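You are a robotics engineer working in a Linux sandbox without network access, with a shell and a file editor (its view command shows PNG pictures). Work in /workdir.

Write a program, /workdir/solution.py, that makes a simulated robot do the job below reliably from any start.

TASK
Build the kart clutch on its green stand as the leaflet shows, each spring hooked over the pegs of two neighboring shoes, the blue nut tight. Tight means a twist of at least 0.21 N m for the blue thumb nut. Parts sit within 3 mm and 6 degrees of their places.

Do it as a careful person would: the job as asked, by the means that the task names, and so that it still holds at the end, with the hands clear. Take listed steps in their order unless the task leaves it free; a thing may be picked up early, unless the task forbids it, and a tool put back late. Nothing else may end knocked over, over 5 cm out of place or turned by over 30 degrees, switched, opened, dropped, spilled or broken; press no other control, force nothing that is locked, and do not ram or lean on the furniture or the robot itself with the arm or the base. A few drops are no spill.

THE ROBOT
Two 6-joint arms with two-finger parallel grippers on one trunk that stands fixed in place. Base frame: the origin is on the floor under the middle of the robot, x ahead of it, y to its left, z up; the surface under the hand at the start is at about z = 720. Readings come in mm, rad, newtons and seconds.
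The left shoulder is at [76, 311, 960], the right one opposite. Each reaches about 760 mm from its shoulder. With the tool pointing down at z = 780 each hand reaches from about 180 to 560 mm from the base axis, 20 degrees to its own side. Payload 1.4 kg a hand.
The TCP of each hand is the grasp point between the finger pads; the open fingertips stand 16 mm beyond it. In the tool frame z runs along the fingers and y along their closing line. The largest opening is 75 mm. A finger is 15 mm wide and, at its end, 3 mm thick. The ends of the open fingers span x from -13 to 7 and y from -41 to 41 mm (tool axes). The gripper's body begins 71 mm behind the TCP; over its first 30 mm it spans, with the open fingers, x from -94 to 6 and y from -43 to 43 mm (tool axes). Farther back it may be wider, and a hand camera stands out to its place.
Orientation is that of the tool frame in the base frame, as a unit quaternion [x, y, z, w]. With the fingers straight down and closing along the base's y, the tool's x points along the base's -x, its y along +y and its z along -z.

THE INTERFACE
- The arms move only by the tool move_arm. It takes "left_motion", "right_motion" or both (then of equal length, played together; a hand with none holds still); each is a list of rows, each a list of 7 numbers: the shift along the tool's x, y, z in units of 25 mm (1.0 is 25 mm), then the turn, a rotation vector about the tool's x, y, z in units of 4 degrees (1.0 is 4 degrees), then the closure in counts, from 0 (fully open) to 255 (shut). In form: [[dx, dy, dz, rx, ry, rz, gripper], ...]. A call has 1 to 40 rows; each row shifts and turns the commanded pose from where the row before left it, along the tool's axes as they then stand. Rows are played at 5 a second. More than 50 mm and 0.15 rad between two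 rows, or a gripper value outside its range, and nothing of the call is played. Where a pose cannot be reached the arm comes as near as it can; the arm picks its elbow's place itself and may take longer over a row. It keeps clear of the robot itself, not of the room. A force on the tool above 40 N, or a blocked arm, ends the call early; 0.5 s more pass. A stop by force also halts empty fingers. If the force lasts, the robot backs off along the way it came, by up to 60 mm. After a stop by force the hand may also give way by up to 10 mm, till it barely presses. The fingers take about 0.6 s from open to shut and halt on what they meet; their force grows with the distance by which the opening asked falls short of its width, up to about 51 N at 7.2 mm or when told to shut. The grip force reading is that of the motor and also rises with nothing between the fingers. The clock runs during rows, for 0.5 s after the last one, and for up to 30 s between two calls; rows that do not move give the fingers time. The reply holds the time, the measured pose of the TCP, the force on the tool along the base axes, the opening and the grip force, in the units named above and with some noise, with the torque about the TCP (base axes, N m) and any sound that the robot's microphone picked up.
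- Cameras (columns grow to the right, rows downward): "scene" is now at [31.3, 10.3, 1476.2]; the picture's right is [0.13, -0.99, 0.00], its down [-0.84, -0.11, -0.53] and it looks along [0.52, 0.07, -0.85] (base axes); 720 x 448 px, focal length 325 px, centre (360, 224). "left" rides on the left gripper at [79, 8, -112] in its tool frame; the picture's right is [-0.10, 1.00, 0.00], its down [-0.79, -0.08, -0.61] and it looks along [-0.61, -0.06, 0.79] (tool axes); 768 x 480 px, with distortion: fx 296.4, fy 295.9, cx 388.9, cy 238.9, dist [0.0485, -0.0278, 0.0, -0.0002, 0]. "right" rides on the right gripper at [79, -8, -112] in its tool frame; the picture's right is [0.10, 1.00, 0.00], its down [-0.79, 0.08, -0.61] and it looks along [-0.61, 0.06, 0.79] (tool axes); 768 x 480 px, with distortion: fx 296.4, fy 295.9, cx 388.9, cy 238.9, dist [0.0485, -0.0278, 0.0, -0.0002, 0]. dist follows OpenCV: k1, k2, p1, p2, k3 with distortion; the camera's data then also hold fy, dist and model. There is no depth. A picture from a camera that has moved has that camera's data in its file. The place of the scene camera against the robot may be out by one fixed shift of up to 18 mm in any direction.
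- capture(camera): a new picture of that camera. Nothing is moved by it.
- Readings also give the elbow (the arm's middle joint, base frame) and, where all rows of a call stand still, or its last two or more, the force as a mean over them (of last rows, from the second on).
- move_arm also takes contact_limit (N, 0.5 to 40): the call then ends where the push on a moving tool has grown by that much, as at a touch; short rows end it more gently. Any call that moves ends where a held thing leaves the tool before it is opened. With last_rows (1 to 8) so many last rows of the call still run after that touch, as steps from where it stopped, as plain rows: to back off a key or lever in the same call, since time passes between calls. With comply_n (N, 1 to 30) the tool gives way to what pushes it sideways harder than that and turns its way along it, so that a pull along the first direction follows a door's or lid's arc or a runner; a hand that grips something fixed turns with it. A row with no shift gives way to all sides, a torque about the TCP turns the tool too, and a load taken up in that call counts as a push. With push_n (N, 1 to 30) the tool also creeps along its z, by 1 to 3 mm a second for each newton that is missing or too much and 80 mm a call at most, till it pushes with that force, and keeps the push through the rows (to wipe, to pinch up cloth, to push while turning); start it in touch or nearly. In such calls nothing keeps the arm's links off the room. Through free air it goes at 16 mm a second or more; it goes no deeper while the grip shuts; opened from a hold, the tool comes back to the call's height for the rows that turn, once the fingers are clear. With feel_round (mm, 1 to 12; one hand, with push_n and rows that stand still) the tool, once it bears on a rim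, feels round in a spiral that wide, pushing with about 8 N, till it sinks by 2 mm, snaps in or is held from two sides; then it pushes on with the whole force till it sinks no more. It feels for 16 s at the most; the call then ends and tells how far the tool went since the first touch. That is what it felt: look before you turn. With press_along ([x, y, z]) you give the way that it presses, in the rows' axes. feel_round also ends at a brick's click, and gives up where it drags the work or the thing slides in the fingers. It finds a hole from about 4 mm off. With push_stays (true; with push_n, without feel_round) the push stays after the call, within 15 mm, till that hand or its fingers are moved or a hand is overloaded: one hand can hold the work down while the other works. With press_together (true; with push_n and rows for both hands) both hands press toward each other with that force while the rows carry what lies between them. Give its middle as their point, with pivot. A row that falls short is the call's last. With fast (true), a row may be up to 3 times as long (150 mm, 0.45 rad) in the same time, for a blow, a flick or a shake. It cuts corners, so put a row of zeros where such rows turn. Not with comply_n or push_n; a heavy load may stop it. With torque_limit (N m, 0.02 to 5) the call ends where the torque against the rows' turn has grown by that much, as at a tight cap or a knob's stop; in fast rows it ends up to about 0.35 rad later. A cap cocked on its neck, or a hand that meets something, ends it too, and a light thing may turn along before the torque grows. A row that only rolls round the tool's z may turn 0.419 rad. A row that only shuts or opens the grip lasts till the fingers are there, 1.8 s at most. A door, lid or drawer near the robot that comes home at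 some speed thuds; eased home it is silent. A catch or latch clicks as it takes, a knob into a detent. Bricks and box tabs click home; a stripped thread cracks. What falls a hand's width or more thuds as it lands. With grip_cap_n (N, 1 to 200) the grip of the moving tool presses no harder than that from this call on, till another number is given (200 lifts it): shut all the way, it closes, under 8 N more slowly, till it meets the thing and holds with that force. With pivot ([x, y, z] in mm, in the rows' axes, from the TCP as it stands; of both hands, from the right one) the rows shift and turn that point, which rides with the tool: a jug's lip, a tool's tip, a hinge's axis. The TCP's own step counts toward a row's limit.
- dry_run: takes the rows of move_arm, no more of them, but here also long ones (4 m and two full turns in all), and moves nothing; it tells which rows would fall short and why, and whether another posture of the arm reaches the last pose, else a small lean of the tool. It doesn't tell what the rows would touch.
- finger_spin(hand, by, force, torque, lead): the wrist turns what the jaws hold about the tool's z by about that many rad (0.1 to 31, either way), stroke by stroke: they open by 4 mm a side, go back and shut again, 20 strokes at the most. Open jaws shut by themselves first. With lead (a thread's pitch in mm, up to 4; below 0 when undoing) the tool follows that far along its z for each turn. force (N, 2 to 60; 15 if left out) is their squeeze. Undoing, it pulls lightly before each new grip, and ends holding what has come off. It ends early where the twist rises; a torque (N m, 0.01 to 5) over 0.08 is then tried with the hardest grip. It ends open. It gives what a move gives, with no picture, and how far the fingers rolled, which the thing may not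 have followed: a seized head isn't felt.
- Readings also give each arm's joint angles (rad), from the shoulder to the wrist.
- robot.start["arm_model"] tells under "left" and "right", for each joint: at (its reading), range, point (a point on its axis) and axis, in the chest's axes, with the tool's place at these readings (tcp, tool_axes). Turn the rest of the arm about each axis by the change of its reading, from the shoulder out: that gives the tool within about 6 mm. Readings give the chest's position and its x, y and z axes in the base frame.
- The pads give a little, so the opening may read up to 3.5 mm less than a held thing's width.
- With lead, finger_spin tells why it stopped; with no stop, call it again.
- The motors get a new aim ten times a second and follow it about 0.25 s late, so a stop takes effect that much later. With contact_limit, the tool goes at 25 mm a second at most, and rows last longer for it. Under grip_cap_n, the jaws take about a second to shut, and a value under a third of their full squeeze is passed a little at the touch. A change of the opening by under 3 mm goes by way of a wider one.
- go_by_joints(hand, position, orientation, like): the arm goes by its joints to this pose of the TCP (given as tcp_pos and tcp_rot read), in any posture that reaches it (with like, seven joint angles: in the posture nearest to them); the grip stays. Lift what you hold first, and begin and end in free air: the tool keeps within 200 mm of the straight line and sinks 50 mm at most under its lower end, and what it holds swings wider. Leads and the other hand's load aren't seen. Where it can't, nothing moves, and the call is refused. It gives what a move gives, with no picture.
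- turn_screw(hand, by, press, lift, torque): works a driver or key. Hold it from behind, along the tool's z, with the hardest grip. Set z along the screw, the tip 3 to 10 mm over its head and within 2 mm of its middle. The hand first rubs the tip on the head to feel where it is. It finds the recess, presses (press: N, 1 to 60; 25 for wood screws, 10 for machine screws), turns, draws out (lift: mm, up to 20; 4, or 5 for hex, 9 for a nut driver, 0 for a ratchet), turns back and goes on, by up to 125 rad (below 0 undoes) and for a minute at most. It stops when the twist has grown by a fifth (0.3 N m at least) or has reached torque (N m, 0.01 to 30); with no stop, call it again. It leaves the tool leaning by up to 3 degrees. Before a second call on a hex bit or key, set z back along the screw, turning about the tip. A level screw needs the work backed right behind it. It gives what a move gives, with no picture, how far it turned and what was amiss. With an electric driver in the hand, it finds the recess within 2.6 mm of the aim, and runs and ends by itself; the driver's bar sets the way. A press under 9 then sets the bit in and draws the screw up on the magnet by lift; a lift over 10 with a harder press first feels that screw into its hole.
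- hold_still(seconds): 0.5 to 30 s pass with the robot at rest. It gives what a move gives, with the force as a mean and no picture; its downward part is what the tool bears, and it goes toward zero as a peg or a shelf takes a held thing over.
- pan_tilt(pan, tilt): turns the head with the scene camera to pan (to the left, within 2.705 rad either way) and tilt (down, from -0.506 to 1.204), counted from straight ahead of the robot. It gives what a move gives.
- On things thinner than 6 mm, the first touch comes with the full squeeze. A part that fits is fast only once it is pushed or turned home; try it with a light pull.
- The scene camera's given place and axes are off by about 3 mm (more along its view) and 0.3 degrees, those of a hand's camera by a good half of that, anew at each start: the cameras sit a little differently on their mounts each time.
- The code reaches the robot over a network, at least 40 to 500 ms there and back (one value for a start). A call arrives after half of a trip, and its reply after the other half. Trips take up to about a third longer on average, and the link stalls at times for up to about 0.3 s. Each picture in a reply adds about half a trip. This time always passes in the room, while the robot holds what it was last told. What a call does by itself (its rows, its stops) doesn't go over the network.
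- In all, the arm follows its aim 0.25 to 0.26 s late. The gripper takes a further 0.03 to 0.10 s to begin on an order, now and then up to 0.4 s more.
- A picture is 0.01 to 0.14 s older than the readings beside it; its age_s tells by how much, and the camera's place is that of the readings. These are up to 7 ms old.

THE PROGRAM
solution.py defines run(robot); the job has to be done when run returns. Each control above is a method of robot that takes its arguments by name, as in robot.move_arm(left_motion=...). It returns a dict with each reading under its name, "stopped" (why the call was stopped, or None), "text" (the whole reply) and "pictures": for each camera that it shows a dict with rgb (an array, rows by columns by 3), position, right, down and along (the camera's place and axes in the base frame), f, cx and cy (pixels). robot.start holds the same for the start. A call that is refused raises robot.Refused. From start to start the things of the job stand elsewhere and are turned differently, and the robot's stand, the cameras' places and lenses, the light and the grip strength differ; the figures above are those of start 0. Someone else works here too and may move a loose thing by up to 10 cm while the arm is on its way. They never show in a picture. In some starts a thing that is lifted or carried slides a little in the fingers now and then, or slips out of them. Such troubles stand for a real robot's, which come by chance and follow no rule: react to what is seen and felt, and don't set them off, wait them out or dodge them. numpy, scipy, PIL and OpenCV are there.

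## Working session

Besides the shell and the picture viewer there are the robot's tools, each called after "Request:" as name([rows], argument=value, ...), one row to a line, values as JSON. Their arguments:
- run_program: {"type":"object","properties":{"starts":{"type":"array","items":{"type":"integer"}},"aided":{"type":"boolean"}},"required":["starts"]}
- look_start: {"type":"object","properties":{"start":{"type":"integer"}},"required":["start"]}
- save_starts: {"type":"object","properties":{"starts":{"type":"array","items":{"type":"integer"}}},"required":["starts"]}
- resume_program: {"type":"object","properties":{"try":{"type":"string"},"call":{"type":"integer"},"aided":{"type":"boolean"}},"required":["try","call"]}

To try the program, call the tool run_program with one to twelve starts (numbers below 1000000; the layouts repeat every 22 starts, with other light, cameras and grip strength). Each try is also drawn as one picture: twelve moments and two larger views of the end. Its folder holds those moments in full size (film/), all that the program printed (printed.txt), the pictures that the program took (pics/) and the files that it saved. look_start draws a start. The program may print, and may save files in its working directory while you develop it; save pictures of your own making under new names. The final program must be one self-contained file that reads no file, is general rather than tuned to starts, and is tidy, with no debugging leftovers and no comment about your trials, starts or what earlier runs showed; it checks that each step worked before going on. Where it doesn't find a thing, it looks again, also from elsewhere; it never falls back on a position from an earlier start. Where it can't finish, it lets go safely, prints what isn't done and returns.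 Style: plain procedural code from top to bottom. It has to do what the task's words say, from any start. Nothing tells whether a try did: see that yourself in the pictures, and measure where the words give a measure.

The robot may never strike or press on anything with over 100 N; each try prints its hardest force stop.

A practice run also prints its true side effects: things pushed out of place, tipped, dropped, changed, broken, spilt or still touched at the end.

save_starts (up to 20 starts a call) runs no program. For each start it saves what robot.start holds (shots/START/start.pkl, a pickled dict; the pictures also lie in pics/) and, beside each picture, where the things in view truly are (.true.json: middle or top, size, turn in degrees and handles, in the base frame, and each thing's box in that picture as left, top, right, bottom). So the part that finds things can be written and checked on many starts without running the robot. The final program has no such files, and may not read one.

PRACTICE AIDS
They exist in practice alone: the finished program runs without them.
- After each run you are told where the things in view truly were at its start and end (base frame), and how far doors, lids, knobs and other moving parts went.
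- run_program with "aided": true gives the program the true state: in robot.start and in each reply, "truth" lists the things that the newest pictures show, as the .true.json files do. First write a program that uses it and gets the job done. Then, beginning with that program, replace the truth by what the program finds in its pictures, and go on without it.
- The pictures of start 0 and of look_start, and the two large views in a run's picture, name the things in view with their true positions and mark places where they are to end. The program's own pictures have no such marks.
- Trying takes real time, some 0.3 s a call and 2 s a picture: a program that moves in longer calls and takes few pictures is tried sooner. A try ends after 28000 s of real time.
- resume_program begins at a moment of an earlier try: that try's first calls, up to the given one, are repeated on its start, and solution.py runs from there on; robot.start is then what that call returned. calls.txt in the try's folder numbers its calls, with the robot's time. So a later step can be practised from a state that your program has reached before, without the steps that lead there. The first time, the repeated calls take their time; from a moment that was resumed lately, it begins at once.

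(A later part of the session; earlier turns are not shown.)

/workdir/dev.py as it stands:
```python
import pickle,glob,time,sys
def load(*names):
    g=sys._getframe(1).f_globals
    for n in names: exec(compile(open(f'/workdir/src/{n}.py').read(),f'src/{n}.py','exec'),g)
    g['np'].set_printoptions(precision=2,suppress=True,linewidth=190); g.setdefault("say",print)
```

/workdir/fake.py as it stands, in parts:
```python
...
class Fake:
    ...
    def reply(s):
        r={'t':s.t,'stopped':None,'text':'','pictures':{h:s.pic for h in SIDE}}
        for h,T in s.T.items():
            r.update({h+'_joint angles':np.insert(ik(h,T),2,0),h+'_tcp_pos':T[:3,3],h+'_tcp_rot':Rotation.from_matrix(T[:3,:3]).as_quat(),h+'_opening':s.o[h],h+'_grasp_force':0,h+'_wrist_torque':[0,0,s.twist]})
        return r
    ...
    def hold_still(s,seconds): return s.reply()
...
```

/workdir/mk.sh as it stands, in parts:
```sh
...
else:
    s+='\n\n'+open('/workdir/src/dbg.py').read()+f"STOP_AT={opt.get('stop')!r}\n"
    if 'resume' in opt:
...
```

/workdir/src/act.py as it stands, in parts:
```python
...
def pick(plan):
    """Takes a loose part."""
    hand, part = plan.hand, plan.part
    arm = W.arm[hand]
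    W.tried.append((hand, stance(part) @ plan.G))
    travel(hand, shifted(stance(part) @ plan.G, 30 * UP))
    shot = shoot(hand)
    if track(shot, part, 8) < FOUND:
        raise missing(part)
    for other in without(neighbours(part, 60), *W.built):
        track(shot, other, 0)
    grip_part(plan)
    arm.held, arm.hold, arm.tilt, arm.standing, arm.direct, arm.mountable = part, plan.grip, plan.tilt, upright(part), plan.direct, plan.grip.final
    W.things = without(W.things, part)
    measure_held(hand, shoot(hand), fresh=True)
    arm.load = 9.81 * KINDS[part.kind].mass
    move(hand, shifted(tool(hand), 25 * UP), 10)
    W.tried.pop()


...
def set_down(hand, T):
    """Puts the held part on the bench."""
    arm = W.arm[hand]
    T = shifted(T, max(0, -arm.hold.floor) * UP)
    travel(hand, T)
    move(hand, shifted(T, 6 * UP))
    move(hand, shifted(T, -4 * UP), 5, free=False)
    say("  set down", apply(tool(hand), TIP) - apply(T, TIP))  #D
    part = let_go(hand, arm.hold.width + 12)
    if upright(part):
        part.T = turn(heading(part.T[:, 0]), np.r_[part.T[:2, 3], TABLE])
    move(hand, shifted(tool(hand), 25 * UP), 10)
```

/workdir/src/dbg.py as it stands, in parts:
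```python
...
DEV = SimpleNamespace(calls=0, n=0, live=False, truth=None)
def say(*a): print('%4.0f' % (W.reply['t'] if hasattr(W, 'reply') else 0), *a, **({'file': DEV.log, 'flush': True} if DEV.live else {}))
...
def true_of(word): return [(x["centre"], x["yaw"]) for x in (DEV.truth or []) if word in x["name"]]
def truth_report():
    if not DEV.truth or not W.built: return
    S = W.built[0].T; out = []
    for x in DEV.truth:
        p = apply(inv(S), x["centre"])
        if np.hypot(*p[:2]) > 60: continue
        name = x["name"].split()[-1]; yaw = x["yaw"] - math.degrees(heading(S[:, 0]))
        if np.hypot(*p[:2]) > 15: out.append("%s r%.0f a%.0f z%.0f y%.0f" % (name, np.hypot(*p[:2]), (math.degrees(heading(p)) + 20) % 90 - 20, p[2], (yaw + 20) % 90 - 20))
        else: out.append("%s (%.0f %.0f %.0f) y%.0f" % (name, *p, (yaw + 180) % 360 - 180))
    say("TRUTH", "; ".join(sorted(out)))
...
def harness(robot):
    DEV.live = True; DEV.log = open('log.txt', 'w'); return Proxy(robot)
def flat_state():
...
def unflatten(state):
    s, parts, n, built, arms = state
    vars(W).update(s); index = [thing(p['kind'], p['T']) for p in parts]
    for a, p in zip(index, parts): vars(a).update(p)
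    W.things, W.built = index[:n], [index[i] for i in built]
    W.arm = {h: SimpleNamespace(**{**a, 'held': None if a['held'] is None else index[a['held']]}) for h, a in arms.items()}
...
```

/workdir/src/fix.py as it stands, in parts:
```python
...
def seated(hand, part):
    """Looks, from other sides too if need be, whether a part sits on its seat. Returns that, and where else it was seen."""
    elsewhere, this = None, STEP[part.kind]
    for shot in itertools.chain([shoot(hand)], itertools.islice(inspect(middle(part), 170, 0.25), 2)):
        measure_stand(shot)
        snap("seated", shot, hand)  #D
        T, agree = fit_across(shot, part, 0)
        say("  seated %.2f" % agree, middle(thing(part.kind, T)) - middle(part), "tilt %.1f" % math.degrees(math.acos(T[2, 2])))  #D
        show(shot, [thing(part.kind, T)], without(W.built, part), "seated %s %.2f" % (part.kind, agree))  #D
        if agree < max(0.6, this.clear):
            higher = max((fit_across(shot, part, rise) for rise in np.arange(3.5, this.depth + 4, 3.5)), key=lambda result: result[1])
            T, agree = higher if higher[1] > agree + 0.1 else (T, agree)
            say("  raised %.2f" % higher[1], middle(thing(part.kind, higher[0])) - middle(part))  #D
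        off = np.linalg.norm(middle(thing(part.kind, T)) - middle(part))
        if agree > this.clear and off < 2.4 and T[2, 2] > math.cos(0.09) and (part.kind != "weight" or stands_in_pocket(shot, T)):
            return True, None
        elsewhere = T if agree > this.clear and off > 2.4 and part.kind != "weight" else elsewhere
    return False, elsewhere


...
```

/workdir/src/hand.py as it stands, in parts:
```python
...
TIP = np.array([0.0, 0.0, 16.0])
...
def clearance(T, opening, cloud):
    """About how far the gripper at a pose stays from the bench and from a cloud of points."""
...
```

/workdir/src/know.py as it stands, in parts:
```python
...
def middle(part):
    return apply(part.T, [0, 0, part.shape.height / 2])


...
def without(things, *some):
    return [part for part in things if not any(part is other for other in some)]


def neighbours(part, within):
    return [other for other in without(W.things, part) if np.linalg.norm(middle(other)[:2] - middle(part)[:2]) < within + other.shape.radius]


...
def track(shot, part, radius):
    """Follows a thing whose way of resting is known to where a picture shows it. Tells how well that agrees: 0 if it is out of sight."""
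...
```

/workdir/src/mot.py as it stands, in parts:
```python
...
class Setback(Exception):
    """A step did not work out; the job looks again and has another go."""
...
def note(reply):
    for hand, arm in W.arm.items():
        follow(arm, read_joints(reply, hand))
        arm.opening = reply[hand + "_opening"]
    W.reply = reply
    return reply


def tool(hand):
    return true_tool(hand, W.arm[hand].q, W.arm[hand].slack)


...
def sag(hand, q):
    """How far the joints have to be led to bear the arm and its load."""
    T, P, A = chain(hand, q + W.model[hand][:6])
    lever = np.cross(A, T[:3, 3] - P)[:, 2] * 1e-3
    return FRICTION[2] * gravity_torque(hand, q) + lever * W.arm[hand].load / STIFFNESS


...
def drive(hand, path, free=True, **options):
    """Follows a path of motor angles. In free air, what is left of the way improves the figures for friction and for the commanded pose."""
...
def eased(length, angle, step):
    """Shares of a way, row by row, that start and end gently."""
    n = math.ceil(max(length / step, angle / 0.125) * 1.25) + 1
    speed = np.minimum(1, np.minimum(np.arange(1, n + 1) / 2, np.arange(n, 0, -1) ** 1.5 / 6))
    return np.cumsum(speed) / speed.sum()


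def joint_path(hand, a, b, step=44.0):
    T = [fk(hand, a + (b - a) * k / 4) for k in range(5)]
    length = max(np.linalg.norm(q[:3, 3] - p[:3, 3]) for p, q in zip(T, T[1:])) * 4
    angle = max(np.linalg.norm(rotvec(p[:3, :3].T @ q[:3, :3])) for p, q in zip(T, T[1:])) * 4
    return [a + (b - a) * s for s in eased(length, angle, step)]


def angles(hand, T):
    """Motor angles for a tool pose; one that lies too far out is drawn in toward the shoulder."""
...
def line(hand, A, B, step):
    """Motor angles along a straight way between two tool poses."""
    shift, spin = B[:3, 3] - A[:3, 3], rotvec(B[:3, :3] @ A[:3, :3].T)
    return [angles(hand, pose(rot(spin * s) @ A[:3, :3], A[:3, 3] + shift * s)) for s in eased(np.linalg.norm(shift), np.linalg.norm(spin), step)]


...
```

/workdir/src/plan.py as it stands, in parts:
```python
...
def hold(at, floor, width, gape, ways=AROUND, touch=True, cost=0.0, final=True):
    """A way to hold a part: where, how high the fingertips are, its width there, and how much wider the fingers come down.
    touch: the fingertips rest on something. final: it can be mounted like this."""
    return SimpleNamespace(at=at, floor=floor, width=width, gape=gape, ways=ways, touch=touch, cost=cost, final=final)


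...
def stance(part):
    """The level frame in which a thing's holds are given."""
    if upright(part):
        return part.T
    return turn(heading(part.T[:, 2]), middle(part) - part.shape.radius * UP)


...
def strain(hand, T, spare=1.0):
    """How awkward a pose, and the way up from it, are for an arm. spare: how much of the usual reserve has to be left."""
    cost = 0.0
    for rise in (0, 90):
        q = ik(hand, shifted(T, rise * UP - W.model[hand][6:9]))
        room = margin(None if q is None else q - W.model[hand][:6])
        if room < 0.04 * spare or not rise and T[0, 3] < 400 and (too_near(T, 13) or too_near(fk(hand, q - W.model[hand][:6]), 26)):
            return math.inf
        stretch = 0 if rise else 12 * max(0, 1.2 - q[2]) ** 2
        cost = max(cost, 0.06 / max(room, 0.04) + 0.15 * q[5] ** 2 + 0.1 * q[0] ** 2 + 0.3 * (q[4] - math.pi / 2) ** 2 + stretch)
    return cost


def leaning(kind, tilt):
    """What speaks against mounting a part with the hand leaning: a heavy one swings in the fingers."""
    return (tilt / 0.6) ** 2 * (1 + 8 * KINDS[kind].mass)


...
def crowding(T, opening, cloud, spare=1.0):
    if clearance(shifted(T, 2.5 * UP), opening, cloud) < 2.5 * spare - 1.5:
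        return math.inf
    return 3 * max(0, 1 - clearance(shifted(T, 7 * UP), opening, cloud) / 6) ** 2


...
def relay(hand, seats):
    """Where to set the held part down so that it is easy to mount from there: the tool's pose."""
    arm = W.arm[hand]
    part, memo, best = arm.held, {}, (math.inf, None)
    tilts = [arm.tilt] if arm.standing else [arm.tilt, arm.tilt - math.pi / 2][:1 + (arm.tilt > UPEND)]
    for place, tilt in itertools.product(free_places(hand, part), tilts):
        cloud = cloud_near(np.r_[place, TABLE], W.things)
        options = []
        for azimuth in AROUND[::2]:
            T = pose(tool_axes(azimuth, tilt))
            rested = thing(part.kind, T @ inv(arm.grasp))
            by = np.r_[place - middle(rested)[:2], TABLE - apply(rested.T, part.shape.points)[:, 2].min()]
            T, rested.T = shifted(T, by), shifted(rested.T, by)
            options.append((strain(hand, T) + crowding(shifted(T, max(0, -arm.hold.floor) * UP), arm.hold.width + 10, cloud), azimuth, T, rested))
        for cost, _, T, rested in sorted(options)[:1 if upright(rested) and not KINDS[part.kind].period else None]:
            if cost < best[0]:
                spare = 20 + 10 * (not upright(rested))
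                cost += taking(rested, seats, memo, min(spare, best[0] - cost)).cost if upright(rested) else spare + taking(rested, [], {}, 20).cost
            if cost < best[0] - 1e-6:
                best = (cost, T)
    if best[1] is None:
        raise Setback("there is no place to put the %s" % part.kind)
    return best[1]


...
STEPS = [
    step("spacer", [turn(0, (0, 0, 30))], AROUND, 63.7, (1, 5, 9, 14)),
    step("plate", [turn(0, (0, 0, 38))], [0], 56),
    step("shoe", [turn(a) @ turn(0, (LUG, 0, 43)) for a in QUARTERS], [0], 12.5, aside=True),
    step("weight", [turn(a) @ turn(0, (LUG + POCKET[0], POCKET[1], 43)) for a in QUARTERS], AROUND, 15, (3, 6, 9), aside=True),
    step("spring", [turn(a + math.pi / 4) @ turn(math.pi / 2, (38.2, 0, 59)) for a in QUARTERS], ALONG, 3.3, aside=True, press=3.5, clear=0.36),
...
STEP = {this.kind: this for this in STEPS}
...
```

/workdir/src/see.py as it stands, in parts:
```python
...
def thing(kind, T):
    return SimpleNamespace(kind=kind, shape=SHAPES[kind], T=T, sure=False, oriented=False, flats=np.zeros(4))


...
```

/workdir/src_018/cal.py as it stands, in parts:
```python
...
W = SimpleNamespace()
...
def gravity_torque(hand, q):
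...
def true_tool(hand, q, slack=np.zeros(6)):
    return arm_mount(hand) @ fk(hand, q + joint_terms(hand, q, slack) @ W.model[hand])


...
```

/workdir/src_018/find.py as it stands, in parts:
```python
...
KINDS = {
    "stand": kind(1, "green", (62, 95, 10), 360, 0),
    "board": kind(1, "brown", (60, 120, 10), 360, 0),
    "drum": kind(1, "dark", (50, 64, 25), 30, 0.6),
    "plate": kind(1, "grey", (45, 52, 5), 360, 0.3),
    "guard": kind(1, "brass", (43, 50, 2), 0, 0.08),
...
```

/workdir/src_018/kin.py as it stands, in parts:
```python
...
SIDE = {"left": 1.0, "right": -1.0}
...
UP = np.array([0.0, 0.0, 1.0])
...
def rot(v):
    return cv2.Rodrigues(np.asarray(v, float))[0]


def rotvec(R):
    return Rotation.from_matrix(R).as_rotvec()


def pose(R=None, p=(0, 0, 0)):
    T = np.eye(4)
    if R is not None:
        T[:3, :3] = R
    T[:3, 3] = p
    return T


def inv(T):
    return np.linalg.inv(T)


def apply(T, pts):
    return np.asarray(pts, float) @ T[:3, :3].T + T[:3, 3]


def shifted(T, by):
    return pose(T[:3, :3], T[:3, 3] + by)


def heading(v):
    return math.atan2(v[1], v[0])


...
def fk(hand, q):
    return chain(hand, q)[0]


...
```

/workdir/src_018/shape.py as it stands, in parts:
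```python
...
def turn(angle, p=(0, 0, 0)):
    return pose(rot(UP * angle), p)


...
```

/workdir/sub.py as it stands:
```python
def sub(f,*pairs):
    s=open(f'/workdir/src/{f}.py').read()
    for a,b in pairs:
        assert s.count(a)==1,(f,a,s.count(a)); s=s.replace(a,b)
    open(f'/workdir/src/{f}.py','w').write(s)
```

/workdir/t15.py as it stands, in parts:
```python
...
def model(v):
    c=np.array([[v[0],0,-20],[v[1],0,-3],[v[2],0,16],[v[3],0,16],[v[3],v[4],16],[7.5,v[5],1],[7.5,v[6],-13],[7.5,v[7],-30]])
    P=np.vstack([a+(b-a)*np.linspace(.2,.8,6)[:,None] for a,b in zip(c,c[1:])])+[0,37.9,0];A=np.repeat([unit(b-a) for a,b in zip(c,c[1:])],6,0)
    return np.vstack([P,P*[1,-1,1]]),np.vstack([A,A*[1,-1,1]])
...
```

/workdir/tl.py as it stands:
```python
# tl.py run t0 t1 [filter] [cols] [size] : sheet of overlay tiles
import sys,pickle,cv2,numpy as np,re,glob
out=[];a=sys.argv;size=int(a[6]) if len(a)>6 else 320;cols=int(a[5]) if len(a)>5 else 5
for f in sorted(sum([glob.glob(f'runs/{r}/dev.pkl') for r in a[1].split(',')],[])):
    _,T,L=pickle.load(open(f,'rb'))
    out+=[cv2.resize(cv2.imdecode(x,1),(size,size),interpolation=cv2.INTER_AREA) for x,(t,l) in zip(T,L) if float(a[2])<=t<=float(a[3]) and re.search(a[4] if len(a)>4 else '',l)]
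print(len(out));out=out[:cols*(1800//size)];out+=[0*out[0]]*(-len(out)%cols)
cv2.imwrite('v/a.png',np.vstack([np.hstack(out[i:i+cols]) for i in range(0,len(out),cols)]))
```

```bash
cd /workdir && python3 lg.py 019_start8,019_start45 | cut -c1-200; cat runs/019_start45/printed.txt; grep -v " stand " runs/019_start45/log.txt | tail -32 | cut -c1-170
```

```text
== 019_start8

148 spacer l29.6 t12 g(-1.8,-1.1,-0.9) h0.63(0.4,-0.2,0.1) M0 p1 z1.5 S0.69(-2.5,0.8,2.5) S0.81(0.3,0.9,3.8) S0.81(0.3,-1.7,5.8)
     203 SETBACK the spacer has not gone home
203 spacer l29.6 t12 g(-1.5,-0.3,-4.9) h0.49(-2.1,-0.1,-0.0) M0 H0.52(-0.1,0.2,3.8) p7 z1.1 S0.23(-0.1,-0.0,0.2) S0.29(0.1,-0.2,-0.8) S0.24(0.2,0.3,-0.8)
     317 SETBACK the spacer is not where it was
     325 seek spacer [499.57 150.65 749.66] False
     341 seek spacer [ 489.64 -209.55  720.  ] False
     359 seek spacer [530.65 140.78 720.  ] False
     384 seek spacer [ 556.08 -201.31  720.  ] False
     416 seek spacer [ 538.38 -149.48  720.  ] False
     473 seek spacer [ 405.6  -239.49  720.  ] False
     501 seek spacer [ 403.52 -187.95  720.  ] False
     533 seek spacer [ 373.02 -197.06  720.  ] False
     546 seek spacer [ 465.   -287.86  720.  ] False
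     570 seek spacer [ 460.74 -249.66  720.  ] False
     590 seek spacer [ 448.81 -214.3   720.  ] False
     602 seek spacer [ 494.29 -254.63  720.  ] False
     618 SETBACK the spacer cannot be found
     633 seek spacer [ 494.29 -254.63  720.  ] False
     648 seek spacer [ 490.27 -209.15  720.  ] False
     667 seek spacer [530.35 140.17 720.  ] False
     691 seek spacer [ 542.06 -201.52  720.  ] False
     724 seek spacer [ 536.54 -149.5   720.  ] False
     780 seek spacer [ 404.96 -240.12  720.  ] False
     809 seek spacer [ 378.8  -196.59  720.  ] False
     843 seek spacer [ 380.47 -252.48  720.  ] False
     858 seek spacer [ 465.45 -289.65  720.  ] False
     882 seek spacer [ 460.61 -251.06  720.  ] False
     902 seek spacer [ 449.31 -214.3   720.  ] False
     914 seek spacer [ 494.16 -254.2   720.  ] False
     931 SETBACK the spacer cannot be found
     946 seek spacer [ 494.16 -254.2   720.  ] False
     961 seek spacer [ 489.96 -208.91  720.  ] False
     978 seek spacer [530.19 138.9  720.  ] False
     1003 seek spacer [ 554.61 -201.27  720.  ] False
     1035 seek spacer [ 539.19 -148.92  720.  ] False
     1092 seek spacer [ 407.01 -238.96  720.  ] False
     1121 seek spacer [ 404.9  -186.78  720.  ] False
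     1152 seek spacer [ 372.87 -196.68  720.  ] False
     1165 seek spacer [ 465.26 -288.3   720.  ] False
     1188 seek spacer [ 461.94 -250.02  720.  ] False
     1208 seek spacer [ 448.1  -215.25  720.  ] False
     1220 seek spacer [ 494.37 -254.42  720.  ] False
     1236 SETBACK the spacer cannot be found
     1251 seek spacer [ 494.37 -254.42  720.  ] False
     1267 seek spacer [ 490.06 -209.11  720.  ] False
     1285 seek spacer [529.9  139.51 720.  ] False
     1306 seek spacer [ 528.34 -151.71  720.  ] False
     1335 seek spacer [ 377.5  -192.59  720.  ] False
     1376 seek spacer [ 557.61 -203.45  720.  ] False
     1416 seek spacer [ 405.14 -239.84  720.  ] False
     1445 seek spacer [ 409.48 -186.55  720.  ] False
     1478 seek spacer [ 373.93 -223.98  720.  ] False
     1501 seek spacer [ 461.4  -250.54  720.  ] False
     1521 seek spacer [ 448.75 -214.41  720.  ] False
     1533 seek spacer [ 494.03 -253.67  720.  ] False
     1550 SETBACK the spacer cannot be found
== 019_start45

149 spacer l29.6 t24 g(2.3,1.3,-1.0) h0.68(3.3,-0.1,0.2) M0 p1 z2.6 S0.69(-2.9,1.0,2.0) S0.85(0.1,-0.9,3.4) S0.78(0.4,1.4,4.7)
     207 SETBACK the spacer has not gone home
207 spacer l29.6 t0 g(2.6,-0.3,-4.0) h0.63(2.0,0.1,0.0) M0 p1 z1.9 S0.75(-1.9,0.6,3.6) S0.85(-0.0,-1.0,3.4) S0.81(0.1,1.3,5.1)
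     264 SETBACK the spacer has not gone home
264 spacer l29.6 t12 g(-0.8,-0.5,-5.3) h0.56(-2.9,0.2,-0.0) M0 H0.44(-0.2,-0.1,4.1) H0.29(0.1,0.2,2.5) H0.31(-0.1,0.1,3.6) H0.34(0.3,0.1,-3.2) H0.35(-0.2,0.1,2.5) H0.37(-0.1,-0.1,2.0) H0.35(0.1,-0.1,2
     535 SETBACK the spacer does not go on relay
     535 SETBACK there is no place to put the spacer relay
     535 SETBACK there is no place to put the spacer relay
     535 SETBACK there is no place to put the spacer
Stopped, because there is no place to put the spacer. Not done: spacer, plate, shoe, weight, spring, bush, guard, drum, washer, nut, tightening.
The left hand could not be taken clear: there is no place to put the spacer.
 436   held 0.35 [-0.18  0.12  2.45] [ 0.07  0.21 -0.  ] least 0.40 
 440   peck [-2.1  0.9] [ 0.8  -0.52  6.65] [-0.14  0.41  4.55]
 447   peck [-2.1  0.9] [0.5  0.15 7.29] [0.07 0.02 4.65]
 455   peck [-2.1  0.9] [0.76 0.06 7.02] [-0.73  0.58  4.11]
 459   held 0.37 [-0.1  -0.09  1.96] [-0.1  -1.08  0.  ] least 0.40 
 463   peck [-2.4  0.9] [ 0.64 -0.42  7.27] [0.59 0.1  4.82]
 471   peck [-2.4  0.9] [0.39 0.09 7.15] [-0.75  0.43  3.96]
 478   peck [-2.4  0.9] [ 0.12 -0.3   7.14] [-0.94  0.61  3.96]
 482   held 0.36 [-0.28  0.23  0.64] [-0.07 -2.06 -0.  ] least 0.40 
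 486   peck [-2.4  0.9] [ 0.58 -0.74  7.01] [-0.81 -0.62  3.79]
 494   peck [-2.7  0.9] [ 0.46 -1.18  6.93] [-0.53 -0.17  3.8 ]
 501   peck [-2.7  1.2] [ 0.36 -0.95  6.86] [-0.04 -0.51  4.53]
 505   held 0.35 [ 0.08 -0.08  2.11] [ 0.05 -1.26  0.  ] least 0.40 
 510   peck [-2.7  1.2] [ 0.54 -0.82  6.87] [-0.48 -0.03  3.9 ]
 517   peck [-2.7  1.2] [ 0.43 -0.6   6.78] [-1.02 -0.14  3.69]
 524   peck [-2.7  1.2] [ 0.32 -0.78  6.61] [-1.26 -0.09  3.53]
 528   held 0.36 [-0.1  -0.2   2.76] [ 0.05 -0.36  0.  ] least 0.40 
 533   peck [-2.7  1.2] [ 0.44 -0.66  6.59] [-1.02 -0.17  3.67]
 535 SETBACK the spacer does not go on
 535 # 209 spacer
 535 TRUTH spacer (-11 7 103) y177
 535 relay spacer inf
 535 SETBACK there is no place to put the spacer
 535 # 209 spacer
 535 TRUTH spacer (-11 7 103) y177
 535 relay spacer inf
 535 SETBACK there is no place to put the spacer
 535 # 209 spacer
 535 TRUTH spacer (-11 7 103) y177
 535 relay spacer inf
 535 SETBACK there is no place to put the spacer
 535 end, cpu 63
```

```bash
cd /workdir && awk '$1>=1384 && $1<=1440' runs/019_start18/log.txt | grep -v TRUTH | cut -c1-420; python3 tl.py 019_start18 1385 1440 '' 4 320
```

```text
1384   stand 0.67 [463.98 117.35 720.29] [0.34 0.29 0.29] [ 0.06  0.07 -0.09] yaws [ 0.3 -1.1  0.6 -0.1 -0.4] [-0.2 -0.6  0.3 -0.7]
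1384   seated 0.75 [-0.47 -0.26  1.21] tilt 0.4
1384 # 607 spring
1384 pick spring [ 595.63 -228.81  731.4 ] right w 7.1 tilt -24 way 180 cost 5.9
1404 SETBACK the spring is not where it was
1404 # 614 spring
1409 STOP right stopped in row 9 (right hand): the arm was blocked; the commanded pose is now the measured one ["right joints allow a turn about the tool's z of: [0.0, -4.014]", 'stops so far: 1', 'stopped in row 9 (right hand): the arm was blocked; the commanded pose is now the measured one']
1409 SETBACK the arm was stopped on its way
1409 # 616 spring
1418 seek spring [ 605.44 -229.31  731.4 ] False
1438 seek spring [ 601.41 -230.82  731.4 ] True
1438 # 626 spring
1438 pick spring [ 601.41 -230.82  731.4 ] right w 45.5 tilt 24 way -90 cost 8.6
5
```

View /workdir/v/a.png

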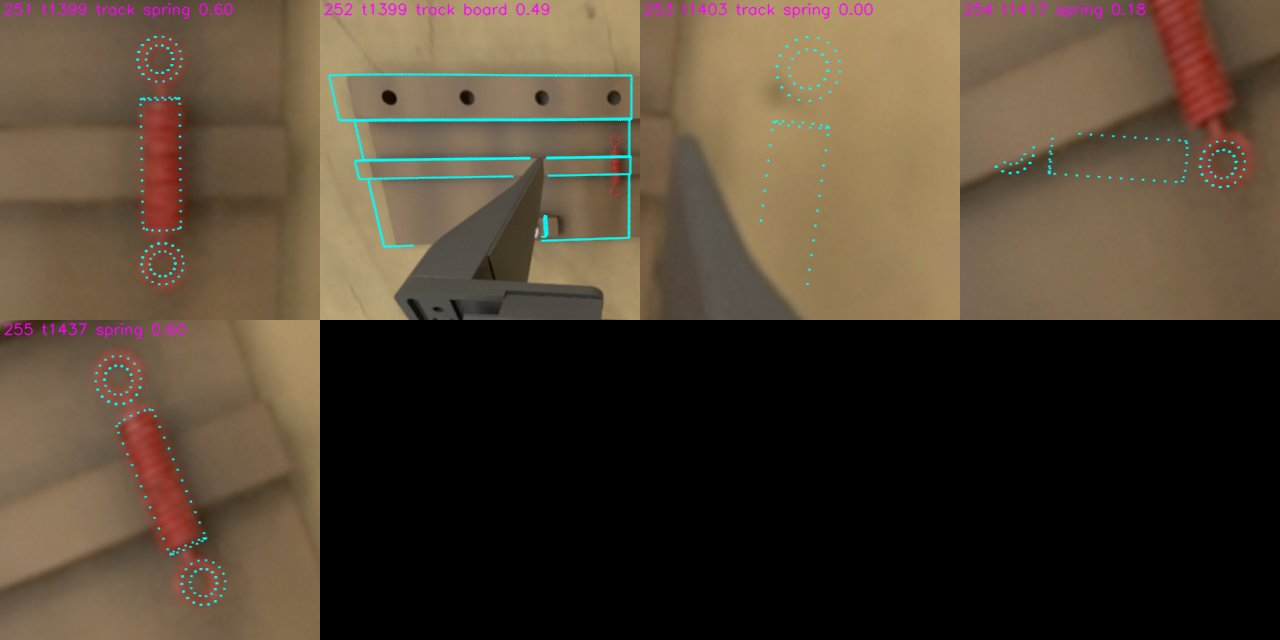

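```bash
cd /workdir && cat src/kin.py && python3 - <<'E'
import pickle,numpy as np
np.set_printoptions(precision=3,suppress=True,linewidth=200)
C,D=pickle.load(open('runs/019_start18/calls.pkl','rb'))
for n,name,kw,out,aim in C:
    if 1384<=out['t']<=1420: print(n,name,out['t'],len(kw.get('right_motion',[])),np.array(out['right_joint angles']),'aim',aim['right'],np.array(out['right_ft_force']),out['stopped'])
E
```

```text
import itertools
import math
from types import SimpleNamespace

import numpy as np
import cv2
from scipy.spatial import ConvexHull
from scipy.spatial.distance import cdist
from scipy.spatial.transform import Rotation

SIDE = {"left": 1.0, "right": -1.0}
LIMITS = np.array([[-2.583, 3.019], [-1.535, 2.059], [0.035, 3.054], [-1.535, 1.535], [0.035, 3.106], [-2.059, 2.059]])
UP = np.array([0.0, 0.0, 1.0])


def unit(v):
    v = np.asarray(v, float)
    return v / np.linalg.norm(v)


def rot(v):
    return cv2.Rodrigues(np.asarray(v, float))[0]


def rotvec(R):
    return Rotation.from_matrix(R).as_rotvec()


def pose(R=None, p=(0, 0, 0)):
    T = np.eye(4)
    if R is not None:
        T[:3, :3] = R
    T[:3, 3] = p
    return T


def inv(T):
    return np.linalg.inv(T)


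def apply(T, pts):
    return np.asarray(pts, float) @ T[:3, :3].T + T[:3, 3]


def shifted(T, by):
    return pose(T[:3, :3], T[:3, 3] + by)


def heading(v):
    return math.atan2(v[1], v[0])


def wrap(a):
    return (a + math.pi) % (2 * math.pi) - math.pi


def geometry(hand):
    s = SIDE[hand]
    points = np.array([[60, 300 * s, 960], [80, 300 * s, 960], [80, 300 * s, 1224], [20, 300 * s, 1469], [20, 300 * s, 1543], [20, 300 * s, 1543]], float)
    axes = np.array([[0, 0, -s], [0, 1, 0], [0, 1, 0], [0, 1, 0], [-s, 0, 0], [0, 1, 0]], float)
    tool = pose(np.array([[1, 0, 0], [0, 0, s], [0, -s, 0]], float).T, [64, 133.7 * s, 1543])
    return points, axes, tool


def chain(hand, q):
    points, axes, tool = geometry(hand)
    T = np.eye(4)
    P, A = [], []
    for p, a, angle in zip(points, axes, q):
        P.append(apply(T, p))
        A.append(T[:3, :3] @ a)
        R = rot(a * angle)
        T = T @ pose(R, p - R @ p)
    return T @ tool, np.array(P), np.array(A)


def fk(hand, q):
    return chain(hand, q)[0]


def ik(hand, T):
    """Joint angles (elbow up) for a tool pose, or None."""
    s = SIDE[hand]
    w = T[:3, 3] - 44 * T[:3, 0] - 166.3 * T[:3, 2] - [60, 300 * s, 960]
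    az = math.atan2(w[1], w[0])
    R = rot([0, 0, -az]) @ T[:3, :3]
    z = R[:, 2]
    q5 = math.acos(np.clip(-s * z[1], -1, 1))
    pitch = math.atan2(z[0], z[2]) % (2 * math.pi)
    r = math.hypot(w[0], w[1]) - 20 - 74 * math.sin(pitch)
    h = w[2] - 74 * math.cos(pitch)
    fore, bend = math.hypot(60, 245), math.atan2(60, 245)
    c = (r * r + h * h - 264 ** 2 - fore ** 2) / (2 * 264 * fore)
    if abs(c) > 1:
        return None
    e = math.acos(c)
    q2 = math.atan2(r, h) - math.atan2(fore * math.sin(e), 264 + fore * math.cos(e))
    q3 = e + bend
    x = rot([s * q5, 0, 0]) @ rot([0, -pitch, 0]) @ R[:, 0]
    return np.array([-s * az, q2, q3, wrap(pitch - q2 - q3), q5, math.atan2(-x[2], x[0])])


def margin(q):
    if q is None:
        return -1.0
    return min(np.min(q - LIMITS[:, 0]), np.min(LIMITS[:, 1] - q), q[2] - 0.42, q[1] + 0.47)


def tool_axes(azimuth, tilt=0.0, roll=0.0):
    """Fingers down, leaning by tilt toward azimuth, camera at the back, then rolled about the fingers."""
    return rot([0, 0, azimuth]) @ rot([0, -tilt, 0]) @ np.diag([-1.0, 1.0, -1.0]) @ rot([0, 0, roll])


def joints(reply, hand):
    return np.delete(np.array(reply[hand + "_joint angles"], float), 2)


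def read_pose(reply, hand):
    return pose(Rotation.from_quat(reply[hand + "_tcp_rot"]).as_matrix(), reply[hand + "_tcp_pos"])


def camera_pose(pic):
    R = np.array([pic["right"], pic["down"], pic["along"]], float).T
    u, _, vt = np.linalg.svd(R)
    return pose(u @ vt, pic["position"])Traceback (most recent call last):
  File "<stdin>", line 5, in <module>
KeyError: 't'
```

```bash
cd /workdir && python3 - <<'E'
import pickle,numpy as np
np.set_printoptions(precision=3,suppress=True,linewidth=200)
C,D=pickle.load(open('runs/019_start18/calls.pkl','rb'))
for n,name,kw,out,aim in C:
    if 1384<=out.get('t',0)<=1420 and name!='capture': print(n,name,out['t'],len(kw.get('right_motion',[])),np.array(out['right_joint angles']),'aim',aim['right'],np.array(out['right_ft_force']),out['stopped'])
E
```

```text
608 move_arm 1387.8 0 [-1.023  0.293  0.     1.546  1.281  1.567  0.   ] aim [-1.024  0.276  1.542  1.295  1.582  0.012] [ 1.4 -0.4 -1.1] None
609 move_arm 1393.9 0 [-1.023  0.293  0.     1.545  1.283  1.567  0.   ] aim [-1.024  0.276  1.542  1.295  1.582  0.012] [ 0.3 -0.4 -1.8] None
610 move_arm 1399.3 23 [-0.113  1.23   0.     0.761  1.192  1.141  1.628] aim [-0.109  1.262  0.754  1.18   1.121  1.642] [-5.8 -0.4  1.8] None
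612 move_arm 1400.9 1 [-0.113  1.232  0.     0.763  1.19   1.138  1.63 ] aim [-0.109  1.262  0.751  1.18   1.121  1.642] [-6.3 -0.2  1.4] None
613 move_arm 1403.5 9 [-0.119  1.517  0.     0.421  1.386  1.138  1.504] aim [-0.124  1.482  0.425  1.369  1.15   1.492] [ 7.3 -0.4 -3.4] None
615 move_arm 1405.9 7 [-0.113  1.353  0.     0.442  1.473  1.138  1.503] aim [-0.111  1.338  0.456  1.49   1.15   1.491] [ 7.6 -1.  -1.5] None
616 move_arm 1408.9 9 [-0.206  0.866  0.     1.449  0.632  1.073  1.934] aim [-0.214  0.924  1.394  0.686  1.05   1.949] [-7.9  2.3  0.9] stopped in row 9 (right hand): the arm was blocked; the commanded pose is now the measured one
617 move_arm 1411.0 7 [-0.208  0.984  0.     1.365  0.728  1.072  1.937] aim [-0.213  0.983  1.367  0.713  1.05   1.949] [-8.3  2.4  2.6] None
619 move_arm 1417.9 29 [0.099 1.007 0.    1.063 0.756 1.618 0.091] aim [0.108 1.019 1.06  0.736 1.633 0.078] [-9.  -2.3  0.3] None
```

```bash
cd /workdir && ls runs/019_start18/pics | grep -E "^(5[3-9][0-9]|6[0-2][0-9])_right.png" | tr '\n' ' '; grep -nE " (139[0-9]|140[0-9])\.[0-9] s" runs/019_start18/calls.txt; python3 - <<'E'
import pickle,numpy as np
np.set_printoptions(precision=3,suppress=True,linewidth=200)
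C,D=pickle.load(open('runs/019_start18/calls.pkl','rb'))
for n,name,kw,out,aim in C:
    if 610<=n<=615: print(n,name,out.get('t'),out.get('right_joint angles'),out.get('right_tcp_pos'));
    if n==613: print(np.array(kw['right_motion']))
E
```

```text
532_right.png 581_right.png 584_right.png 587_right.png 590_right.png 624_right.png 627_right.png 609:609 1393.9 s move_arm
610:610 1399.3 s move_arm
611:611 1399.4 s capture
612:612 1400.9 s move_arm
613:613 1403.5 s move_arm
614:614 1403.6 s capture
615:615 1405.9 s move_arm
616:616 1408.9 s move_arm
610 move_arm 1399.3 [-0.113, 1.23, 0.0, 0.761, 1.192, 1.141, 1.628] [580.0, -249.2, 795.7]
611 capture None None None
612 move_arm 1400.9 [-0.113, 1.232, 0.0, 0.763, 1.19, 1.138, 1.63] [580.1, -248.6, 795.6]
613 move_arm 1403.5 [-0.119, 1.517, 0.0, 0.421, 1.386, 1.138, 1.504] [563.1, -249.2, 740.2]
[[ -0.23   -0.065  -0.068   0.237   0.034  -0.279 193.46 ]
 [ -0.132   0.075   0.279   0.215   0.003  -0.327 193.46 ]
 [ -0.134   0.072   0.278   0.214   0.004  -0.328 193.46 ]
 [ -0.293  -0.186   0.516   0.217   0.007  -0.269 193.46 ]
 [ -0.291  -0.09    0.179   0.127  -0.445  -0.158 193.46 ]
 [  0.105   0.037  -0.24    0.006  -0.001  -0.069 193.46 ]
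 [  0.      0.      0.      0.      0.      0.    193.46 ]
 [  0.      0.      0.      0.      0.      0.    193.46 ]
 [  0.      0.      0.      0.      0.      0.    193.46 ]]
614 capture None None None
615 move_arm 1405.9 [-0.113, 1.353, 0.0, 0.442, 1.473, 1.138, 1.503] [570.5, -247.9, 817.3]
```

```bash
cd /workdir && sed -n 1,204p src/cal.py | grep -n "def true_tool" -A48 | cut -c1-220; cat > t77.py <<'E'
from dev import *; load('kin','cal','shape','hand','see','find','mot','know','plan','act','fix','nut','job','dbg')
CK,_,_=pickle.load(open('runs/019_start18/dev.pkl','rb'))
for k in CK:
    n,rep,st=pickle.loads(k)
    if n in(607,614,616,626):
        unflatten(st);print(n,[(p.kind,p.T[:3,3],round(math.degrees(heading(p.T[:,0])))) for p in without(W.things,*W.built) if p.kind in('spring','board')])
for q in ([-0.113, 1.23, 0.761, 1.192, 1.141, 1.628],[-0.119, 1.517,0.421, 1.386, 1.138, 1.504]):
    q=np.array(q);T=true_tool('right',q);print(fk('right',q)[:3,3],T[:3,3],apply(T,TIP),T[:3,2])
print(W.model['right'])
E
python3 t77.py
```

```text
52:def true_tool(hand, q, slack=np.zeros(6)):
53-    return arm_mount(hand) @ fk(hand, q + joint_terms(hand, q, slack) @ W.model[hand])
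54-
55-
56-def motor_angles(hand, T):
57-    link = ik(hand, inv(arm_mount(hand)) @ T)
58-    return None if link is None else link - joint_terms(hand, link - W.model[hand][:6], np.zeros(6)) @ W.model[hand]
59-
60-
61-def model_camera(shot):
62-    """The camera's pose by the arm model, with its derivatives by the parameters and by the joints."""
63-    hand = shot.hand
64-    B = joint_terms(hand, shot.q, shot.slack)
65-    T, P, A = chain(hand, shot.q + B @ W.model[hand] + shot.scatter)
66-    M = arm_mount(hand)
67-    C = M @ T @ camera_mount(hand)
68-    P, A = apply(M, P), A @ M[:3, :3].T
69-    J = np.vstack([np.cross(A, C[:3, 3] - P).T, A.T])
70-    D = J @ B
71-    D[:3, 6:9] = np.eye(3)
72-    D[:3, 9:11] = -skew(C[:3, 3] - P[0])[:, :2]
73-    D[3:5, 9:11] = np.eye(2)
74-    D[:3, 11:14] = D[3:, 14:17] = C[:3, :3]
75-    return C, D, J
76-
77-
78-def lens(pic):
79-    return np.array([[pic["f"], 0, pic["cx"]], [0, pic.get("fy", pic["f"]), pic["cy"]], [0, 0, 1.0]]), np.array(pic.get("dist", np.zeros(5)), float)
80-
81-
82-def pixels(shot, x):
83-    """Pixels of points given in the camera's frame."""
84-    u = x[..., :2] / np.maximum(x[..., 2:], 1e-3)
85-    r2 = np.minimum((u ** 2).sum(-1, keepdims=True), 2.6)
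86-    u = u * (1 + shot.dist[0] * r2 + shot.dist[1] * r2 ** 2)
87-    return u * shot.K[[0, 1], [0, 1]] + shot.K[:2, 2]
88-
89-
90-def project(shot, pts):
91-    return pixels(shot, apply(inv(shot.C), pts))
92-
93-
94-def rays(shot, uv):
95-    d = (np.asarray(uv, float) - shot.K[:2, 2]) / shot.K[[0, 1], [0, 1]]
96-    u = d
97-    for _ in range(5):
98-        r2 = np.minimum((u ** 2).sum(-1, keepdims=True), 2.6)
99-        u = d / (1 + shot.dist[0] * r2 + shot.dist[1] * r2 ** 2)
100-    return np.concatenate([u, np.ones_like(u[..., :1])], -1)
607 [('board', array([ 520.3 , -224.81,  720.03]), -93), ('spring', array([ 595.63, -228.81,  731.4 ]), 81)]
614 [('board', array([ 519.41, -224.71,  720.  ]), -93), ('spring', array([ 605.44, -229.31,  731.4 ]), 87)]
616 [('board', array([ 519.41, -224.71,  720.  ]), -93), ('spring', array([ 605.44, -229.31,  731.4 ]), 87)]
626 [('board', array([ 519.41, -224.71,  720.  ]), -93), ('spring', array([ 601.41, -230.82,  731.4 ]), 89)]
[ 579.99 -249.08  796.27] [ 598.6  -232.07  797.83] [ 599.89 -225.66  783.22] [ 0.08  0.4  -0.91]
[ 562.99 -249.76  739.64] [ 581.57 -233.4   737.48] [ 580.86 -226.81  722.92] [-0.04  0.41 -0.91]
[ 0.05 -0.   -0.   -0.1   0.01  0.05 -0.99 -3.05  1.47 -0.   -0.01  1.26  0.8  -1.44 -0.    0.   -0.    0.    0.    0.    0.    0.    0.    0.    0.    0.    0.    0.    0.    0.  ]
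```

```bash
cd /workdir && cat >> t77.py <<'E'
np.set_printoptions(precision=3)
C,D=pickle.load(open('runs/019_start18/calls.pkl','rb'))
for d in D:
    if d[0]=='right' and abs(d[4][1]-1.517)<.002 or abs(d[4][1]-1.23)<.002 and d[0]=='right': print('start',d[1],'\ntarget',d[2],apply(true_tool('right',d[2]),TIP),'\naim',d[3],'\ngot',d[4],'way',d[5], gravity_torque('right',d[2]),sag('right',d[2]),d[-1])
E
python3 t77.py | tail -9
```

```text
[ 0.05 -0.   -0.   -0.1   0.01  0.05 -0.99 -3.05  1.47 -0.   -0.01  1.26  0.8  -1.44 -0.    0.   -0.    0.    0.    0.    0.    0.    0.    0.    0.    0.    0.    0.    0.    0.  ]
start [-1.022  0.293  1.545  1.283  1.567  0.   ] 
target [-0.114  1.233  0.772  1.194  1.141  1.629] [ 595.983 -226.196  778.646] 
aim [-0.109  1.262  0.754  1.18   1.121  1.642] 
got [-0.113  1.231  0.761  1.191  1.141  1.628] way [ 1.  1. -1. -1. -1.  1.] [ 0.    12.596  4.777 -0.079  0.265  0.003] [ 0.    -0.004 -0.003 -0.    -0.005  0.   ] [0.005 0.003 0.002 0.013 0.012 0.013]
start [-0.113  1.231  0.762  1.19   1.138  1.63 ] 
target [-0.118  1.452  0.443  1.355  1.139  1.505] [ 596.625 -227.769  749.836] 
aim [-0.124  1.482  0.425  1.369  1.15   1.492] 
got [-0.118  1.516  0.421  1.386  1.138  1.504] way [-1.  1. -1.  1.  1. -1.] [ 0.    13.007  4.778 -0.154  0.265  0.003] [ 0.    -0.004 -0.003  0.    -0.005  0.   ] [0.005 0.003 0.001 0.013 0.012 0.013]
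```

```bash
cd /workdir && for f in runs/01[4-9]*/log.txt; do grep -v -E "TRUTH| stand |^ *[0-9]+ #" $f | grep -B3 "slipped" | cut -c1-75 | sed "s|^|${f:5:12} |"; done | head -90
```

```text
016_start1/l  738   down [-2.35 -1.46 -0.74]
016_start1/l  739   grip 7.4 8.8 50.3 [-0.83 -0.63 -0.45]
016_start1/l  741 STOP right stopped in row 8 (right hand): the held thing left the tool
016_start1/l  741 SETBACK the weight slipped out of the fingers
016_start3/l  605   turned lag -0.006 [ -0.34   0.49 -40.12] [0.0, -0.07, 0.11] 12.1
016_start3/l  612   seen 0.09 [  0.1    0.06 -41.01] [-0.22  0.11  0.  ] [([460.0, 50.0,
016_start3/l  622   turned lag -0.010 [ -0.77   0.67 -45.26] [0.02, 0.01, 0.12] 13.4
016_start3/l  638 SETBACK the nut slipped out of the fingers
016_start4/l  716   turned lag -0.002 [-0.69 -4.37 -0.75] [0.04, -0.12, 0.24] 10.0
016_start4/l  722   seen 0.76 [-0.91  0.01 -3.17] [-0.05  0.4  -0.  ] []
016_start4/l  732 STOP left stopped in row 20 (left hand): the held thing left the tool;
016_start4/l  732 SETBACK the nut slipped out of the fingers
016_start5/l  816 pick shoe [ 582.97 -101.77  720.54] right w 2.7 tilt 24 way 270 cost 7
016_start5/l  830   down [-2.96  4.68  4.02]
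016_start5/l  831   grip 0.0 2.7 38.8 [-1.34  2.81  4.06]
016_start5/l  833 SETBACK the shoe slipped out of the fingers
018_start29/  591   grip 30.4 30.4 52.2 [-0.56 -0.73 -0.53]
018_start29/  591   held 0.77 [-0.22 -0.04  0.35] [-0.03 -0.08 -0.12] least 0.30 FRESH
018_start29/  594 STOP left stopped in row 9 (left hand): the held thing left the tool; 
018_start29/  594 SETBACK the shoe slipped out of the fingers
019_start18/  360   held 0.69 [-0.51  0.18  0.22] [ 0.04 -0.15 -0.17] least 0.30 FRESH
019_start18/  363 relay shoe inf
019_start18/  372 STOP right stopped in row 8 (right hand): the held thing left the tool
019_start18/  372 SETBACK the shoe slipped out of the fingers
019_start55/  318   held 0.65 [ 2.03 -0.05 -0.03] [0.01 0.08 0.  ] least 0.30 FRESH
019_start55/  321 mount spacer 0 cost 0.3 psi -30
019_start55/  324 STOP left stopped in row 10 (left hand): the held thing left the tool;
019_start55/  324 SETBACK the spacer slipped out of the fingers
```

```bash
cd /workdir && cat > ed7.py <<'E'
from sub import sub
sub('fix',("T[2, 2] > math.cos(0.09) and","T[2, 2] > math.cos(0.07 + 1 / part.shape.radius) and"))
sub('plan',("stretch = 0 if rise else 12 * max","stretch = 0 if rise else 16 * max"),
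("    return (tilt / 0.6) ** 2 * (1 + 8 * KINDS[kind].mass)","    return (tilt / 0.6) ** 2 * (1 + 8 * KINDS[kind].mass) + (tilt / 0.7) ** 4"),
('''            T, rested.T = shifted(T, by), shifted(rested.T, by)
            options.append((strain(hand, T) + crowding(shifted(T, max(0, -arm.hold.floor) * UP), arm.hold.width + 10, cloud), azimuth, T, rested))
''','''            T, rested.T = shifted(T, by), shifted(rested.T, by)
            T = shifted(T, max(0, -clearance(T, arm.hold.width + 10, cloud[:0])) * UP)
            options.append((strain(hand, T) + crowding(T, arm.hold.width + 10, cloud), azimuth, T, rested))
'''))
sub('act',('''    T = shifted(T, max(0, -arm.hold.floor) * UP)
''',''),
('''    for other in without(neighbours(part, 60), *W.built):
        track(shot, other, 0)
''','''    if strain(hand, stance(part) @ plan.G, 0.25) == math.inf:
        raise Setback("the %s is out of this hand's reach" % part.kind)
    for other in without(neighbours(part, 60), *W.built):
        track(shot, other, 0)
'''))
sub('mot',('''    return [a + (b - a) * s for s in eased(length, angle, step)]
''','''    return [a + (b - a) * s for s in eased(length, max(angle, 0.8 * abs(b - a).max()), step)]
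'''),
('''    """Motor angles along a straight way between two tool poses."""
    shift, spin = B[:3, 3] - A[:3, 3], rotvec(B[:3, :3] @ A[:3, :3].T)
    return [angles(hand, pose(rot(spin * s) @ A[:3, :3], A[:3, 3] + shift * s)) for s in eased(np.linalg.norm(shift), np.linalg.norm(spin), step)]
''','''    """Motor angles along a straight way between two tool poses; slower where the elbow has to swing far for it."""
    shift, spin = B[:3, 3] - A[:3, 3], rotvec(B[:3, :3] @ A[:3, :3].T)
    length = max(np.linalg.norm(shift), 200 * abs(angles(hand, A)[2] - angles(hand, B)[2]))
    return [angles(hand, pose(rot(spin * s) @ A[:3, :3], A[:3, 3] + shift * s)) for s in eased(length, np.linalg.norm(spin), step)]
'''))
sub('dbg',('''    S = W.built[0].T; out = []
''','''    S = W.built[0].T; out = []
    hub = next((x for k in ("plate", "bush", "drum", "spacer") for x in DEV.truth if k in x["name"] and any(p.kind == k for p in W.built)), None)
    if hub is None: return
    if not hasattr(DEV, "spin"): DEV.spin = float(np.mean([W.model[h][0] * -SIDE[h] for h in SIDE])) * 0
    S = turn(heading(S[:, 0]) - frame_turn(), np.r_[hub["centre"][:2], 720])
'''),
('''def truth_report():''','''def frame_turn():
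    """My frame's turn against the true one, from the first truth."""
    if not hasattr(DEV, "turned"):
        pairs = [(middle(p)[:2], np.array(x["centre"][:2])) for p in DEV.first for x in DEV.first_truth if p.kind in x["name"] and np.linalg.norm(middle(p)[:2] - x["centre"][:2]) < 35]
        A = cv2.estimateAffinePartial2D(*np.float32(pairs).transpose(1, 0, 2).copy(), ransacReprojThreshold=5)[0]
        DEV.turned = -heading(A[:, 0]); say("frame turn %.1f" % math.degrees(DEV.turned), len(pairs))
    return DEV.turned
def truth_report():
    if not hasattr(DEV, "first"): DEV.first = [thing(p.kind, p.T.copy()) for p in W.things]'''),
('''    DEV.live = True;''','''    DEV.first_truth = robot.start.get("truth"); DEV.live = True;'''))
s=open('src/dbg.py').read().replace('''    if not hasattr(DEV, "spin"): DEV.spin = float(np.mean([W.model[h][0] * -SIDE[h] for h in SIDE])) * 0\n''','');open('src/dbg.py','w').write(s)
E
python3 ed7.py; cat src/e6.py | head -20; cat t76.py; python3 - <<'E'
import pickle
s=pickle.load(open('/workdir/shots/18/start.pkl','rb'));print(s.keys())
E
```

```text
def stroke_range(hand, G, centre):
    """The turn at which a stroke about an upright axis best begins, and how long it can be."""
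    costs = np.array([strain(hand, turn(-a, centre) @ G) for a in AROUND])
    options = [(np.roll(costs, -k)[:n + 1].max() - 0.4 * n, -AROUND[k], AROUND[n]) for k in range(len(AROUND)) for n in range(2, 9)]
    return min(options)


def report(hand, plan, label):
    shot = shoot(hand); snap("nut", shot, hand)
    r = W.reply
    t = [x for x in (DEV.truth or []) if "nut" in x["name"]]
    say("  NUT", label, offset(plan) if W.arm[hand].held else "", "tq", r[hand + "_wrist_torque"], "open", r[hand + "_opening"], [(x["centre"], x["yaw"], x["tilt"]) for x in t], [l for l in r["text"].split("\n") if not l.startswith(("left_", "right_", "chest", "head", "t:"))])
    show(shot, W.built[:1], (), "nut " + label, 320, 100)


def start_nut(plan):
    hand = plan.hand; arm = W.arm[hand]; nut = arm.held
    seat = seat_pose(plan.step, 0)
    cost, a, length = stroke_range(hand, arm.grasp, seat[:3, 3] + 8 * UP)
    plan.turn = a - heading(seat[:, 0]); say("strokes", cost, math.degrees(a), math.degrees(length))
exec(open('fake.py').read())
measure_stand=lambda s:None
DEV.truth=[{'name':'clutch shoe','centre':[500,60,775],'yaw':3}]
r=at('018_start33',lambda:len(mounted('spring'))==4);r.width=25.6
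straighten(*SQUARING['spring'])
final_truth()
r=at('018_start33',lambda:len(mounted('spring'))==3 and any(a.held and a.direct for a in W.arm.values()));r.width=7.1
measure_held=lambda *a,**k:False
try: advance(STEP['spring'])
except Setback as e: print(e)
r=at('018_start25',lambda:any(a.held and a.held.kind=='nut' for a in W.arm.values()));r.width=31.8
h=[h for h in SIDE if W.arm[h].held][0];plan=mounting(h,W.arm[h].hold,W.arm[h].grasp,open_seats(STEP['nut']));approach(plan);release(plan,8)
m=r.move_arm
def mv(**k): r.twist+=0.012; return m(**k)
r.move_arm=mv
try: tighten()
except Setback as e: print(e)
dict_keys(['stopped', 'text', 't', 'left_tcp_pos', 'left_tcp_rot', 'left_ft_force', 'left_wrist_torque', 'left_opening', 'left_grasp_force', 'left_joint angles', 'left_elbow', 'right_tcp_pos', 'right_tcp_rot', 'right_ft_force', 'right_wrist_torque', 'right_opening', 'right_grasp_force', 'right_joint angles', 'right_elbow', 'chest position', 'chest axes', 'head pan, tilt', 'pictures', 'arm_model'])
```

```bash
cd /workdir && python3 - <<'E'
import json
for s in (3,4,5,7,2,6):
    t=json.load(open(f'shots/{s}/pics/000_scene.true.json'));t=t if isinstance(t,list) else t['things'];print(s,t[0]['name'],t[0]['centre'])
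E
cat > src/e9.py <<'E'
STEPS[:] = [STEP[k] for k in ("spacer", "plate", "bush", "washer", "nut")]
slow_stroke = stroke
def yaws(): return [(k, [x["yaw"] for x in DEV.truth if k in x["name"]]) for k in ("spacer", "plate", "bush", "washer", "nut")], [x["centre"][2] for x in DEV.truth if "nut" in x["name"]]
def quick(hand, axis, length, limit):
    start = inv(axis) @ tool(hand)
    done = drive(hand, [angles(hand, axis @ turn(-length * s) @ start) for s in eased(0, length, 1)], free=False, torque_limit=limit)
    went = -heading((inv(axis) @ tool(hand) @ inv(start))[:, 0])
    say("  quick", done, "went %.2f" % went, W.reply[hand + "_wrist_torque"], W.arm[hand].opening, yaws())
    return done, went
def stroke(hand, axis, length, level):
    key = [x["centre"][0] for x in DEV.first_truth if "spacer" in x["name"]][0]
    limit = MODES.get(int(key), 0.3)
    say("  before", limit, yaws())
    if not limit:
        out = slow_stroke(hand, axis, length, level); say("  after", yaws()); return out
    done, went = quick(hand, axis, length, limit)
    if done: return level, False
    note(W.robot.hold_still(seconds=1)); say("  still", W.reply[hand + "_wrist_torque"], yaws())
    DEV.stops = getattr(DEV, "stops", 0) + 1
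    return level, DEV.stops >= 3
E
```

```text
3 black spacer [611.0, 70.0, 724.0]
4 black spacer [573.0, 43.0, 724.0]
5 black spacer [424.0, 318.0, 724.0]
7 black spacer [366.0, 376.0, 724.0]
2 black spacer [353.0, 403.0, 724.0]
6 black spacer [552.0, 54.0, 724.0]
```

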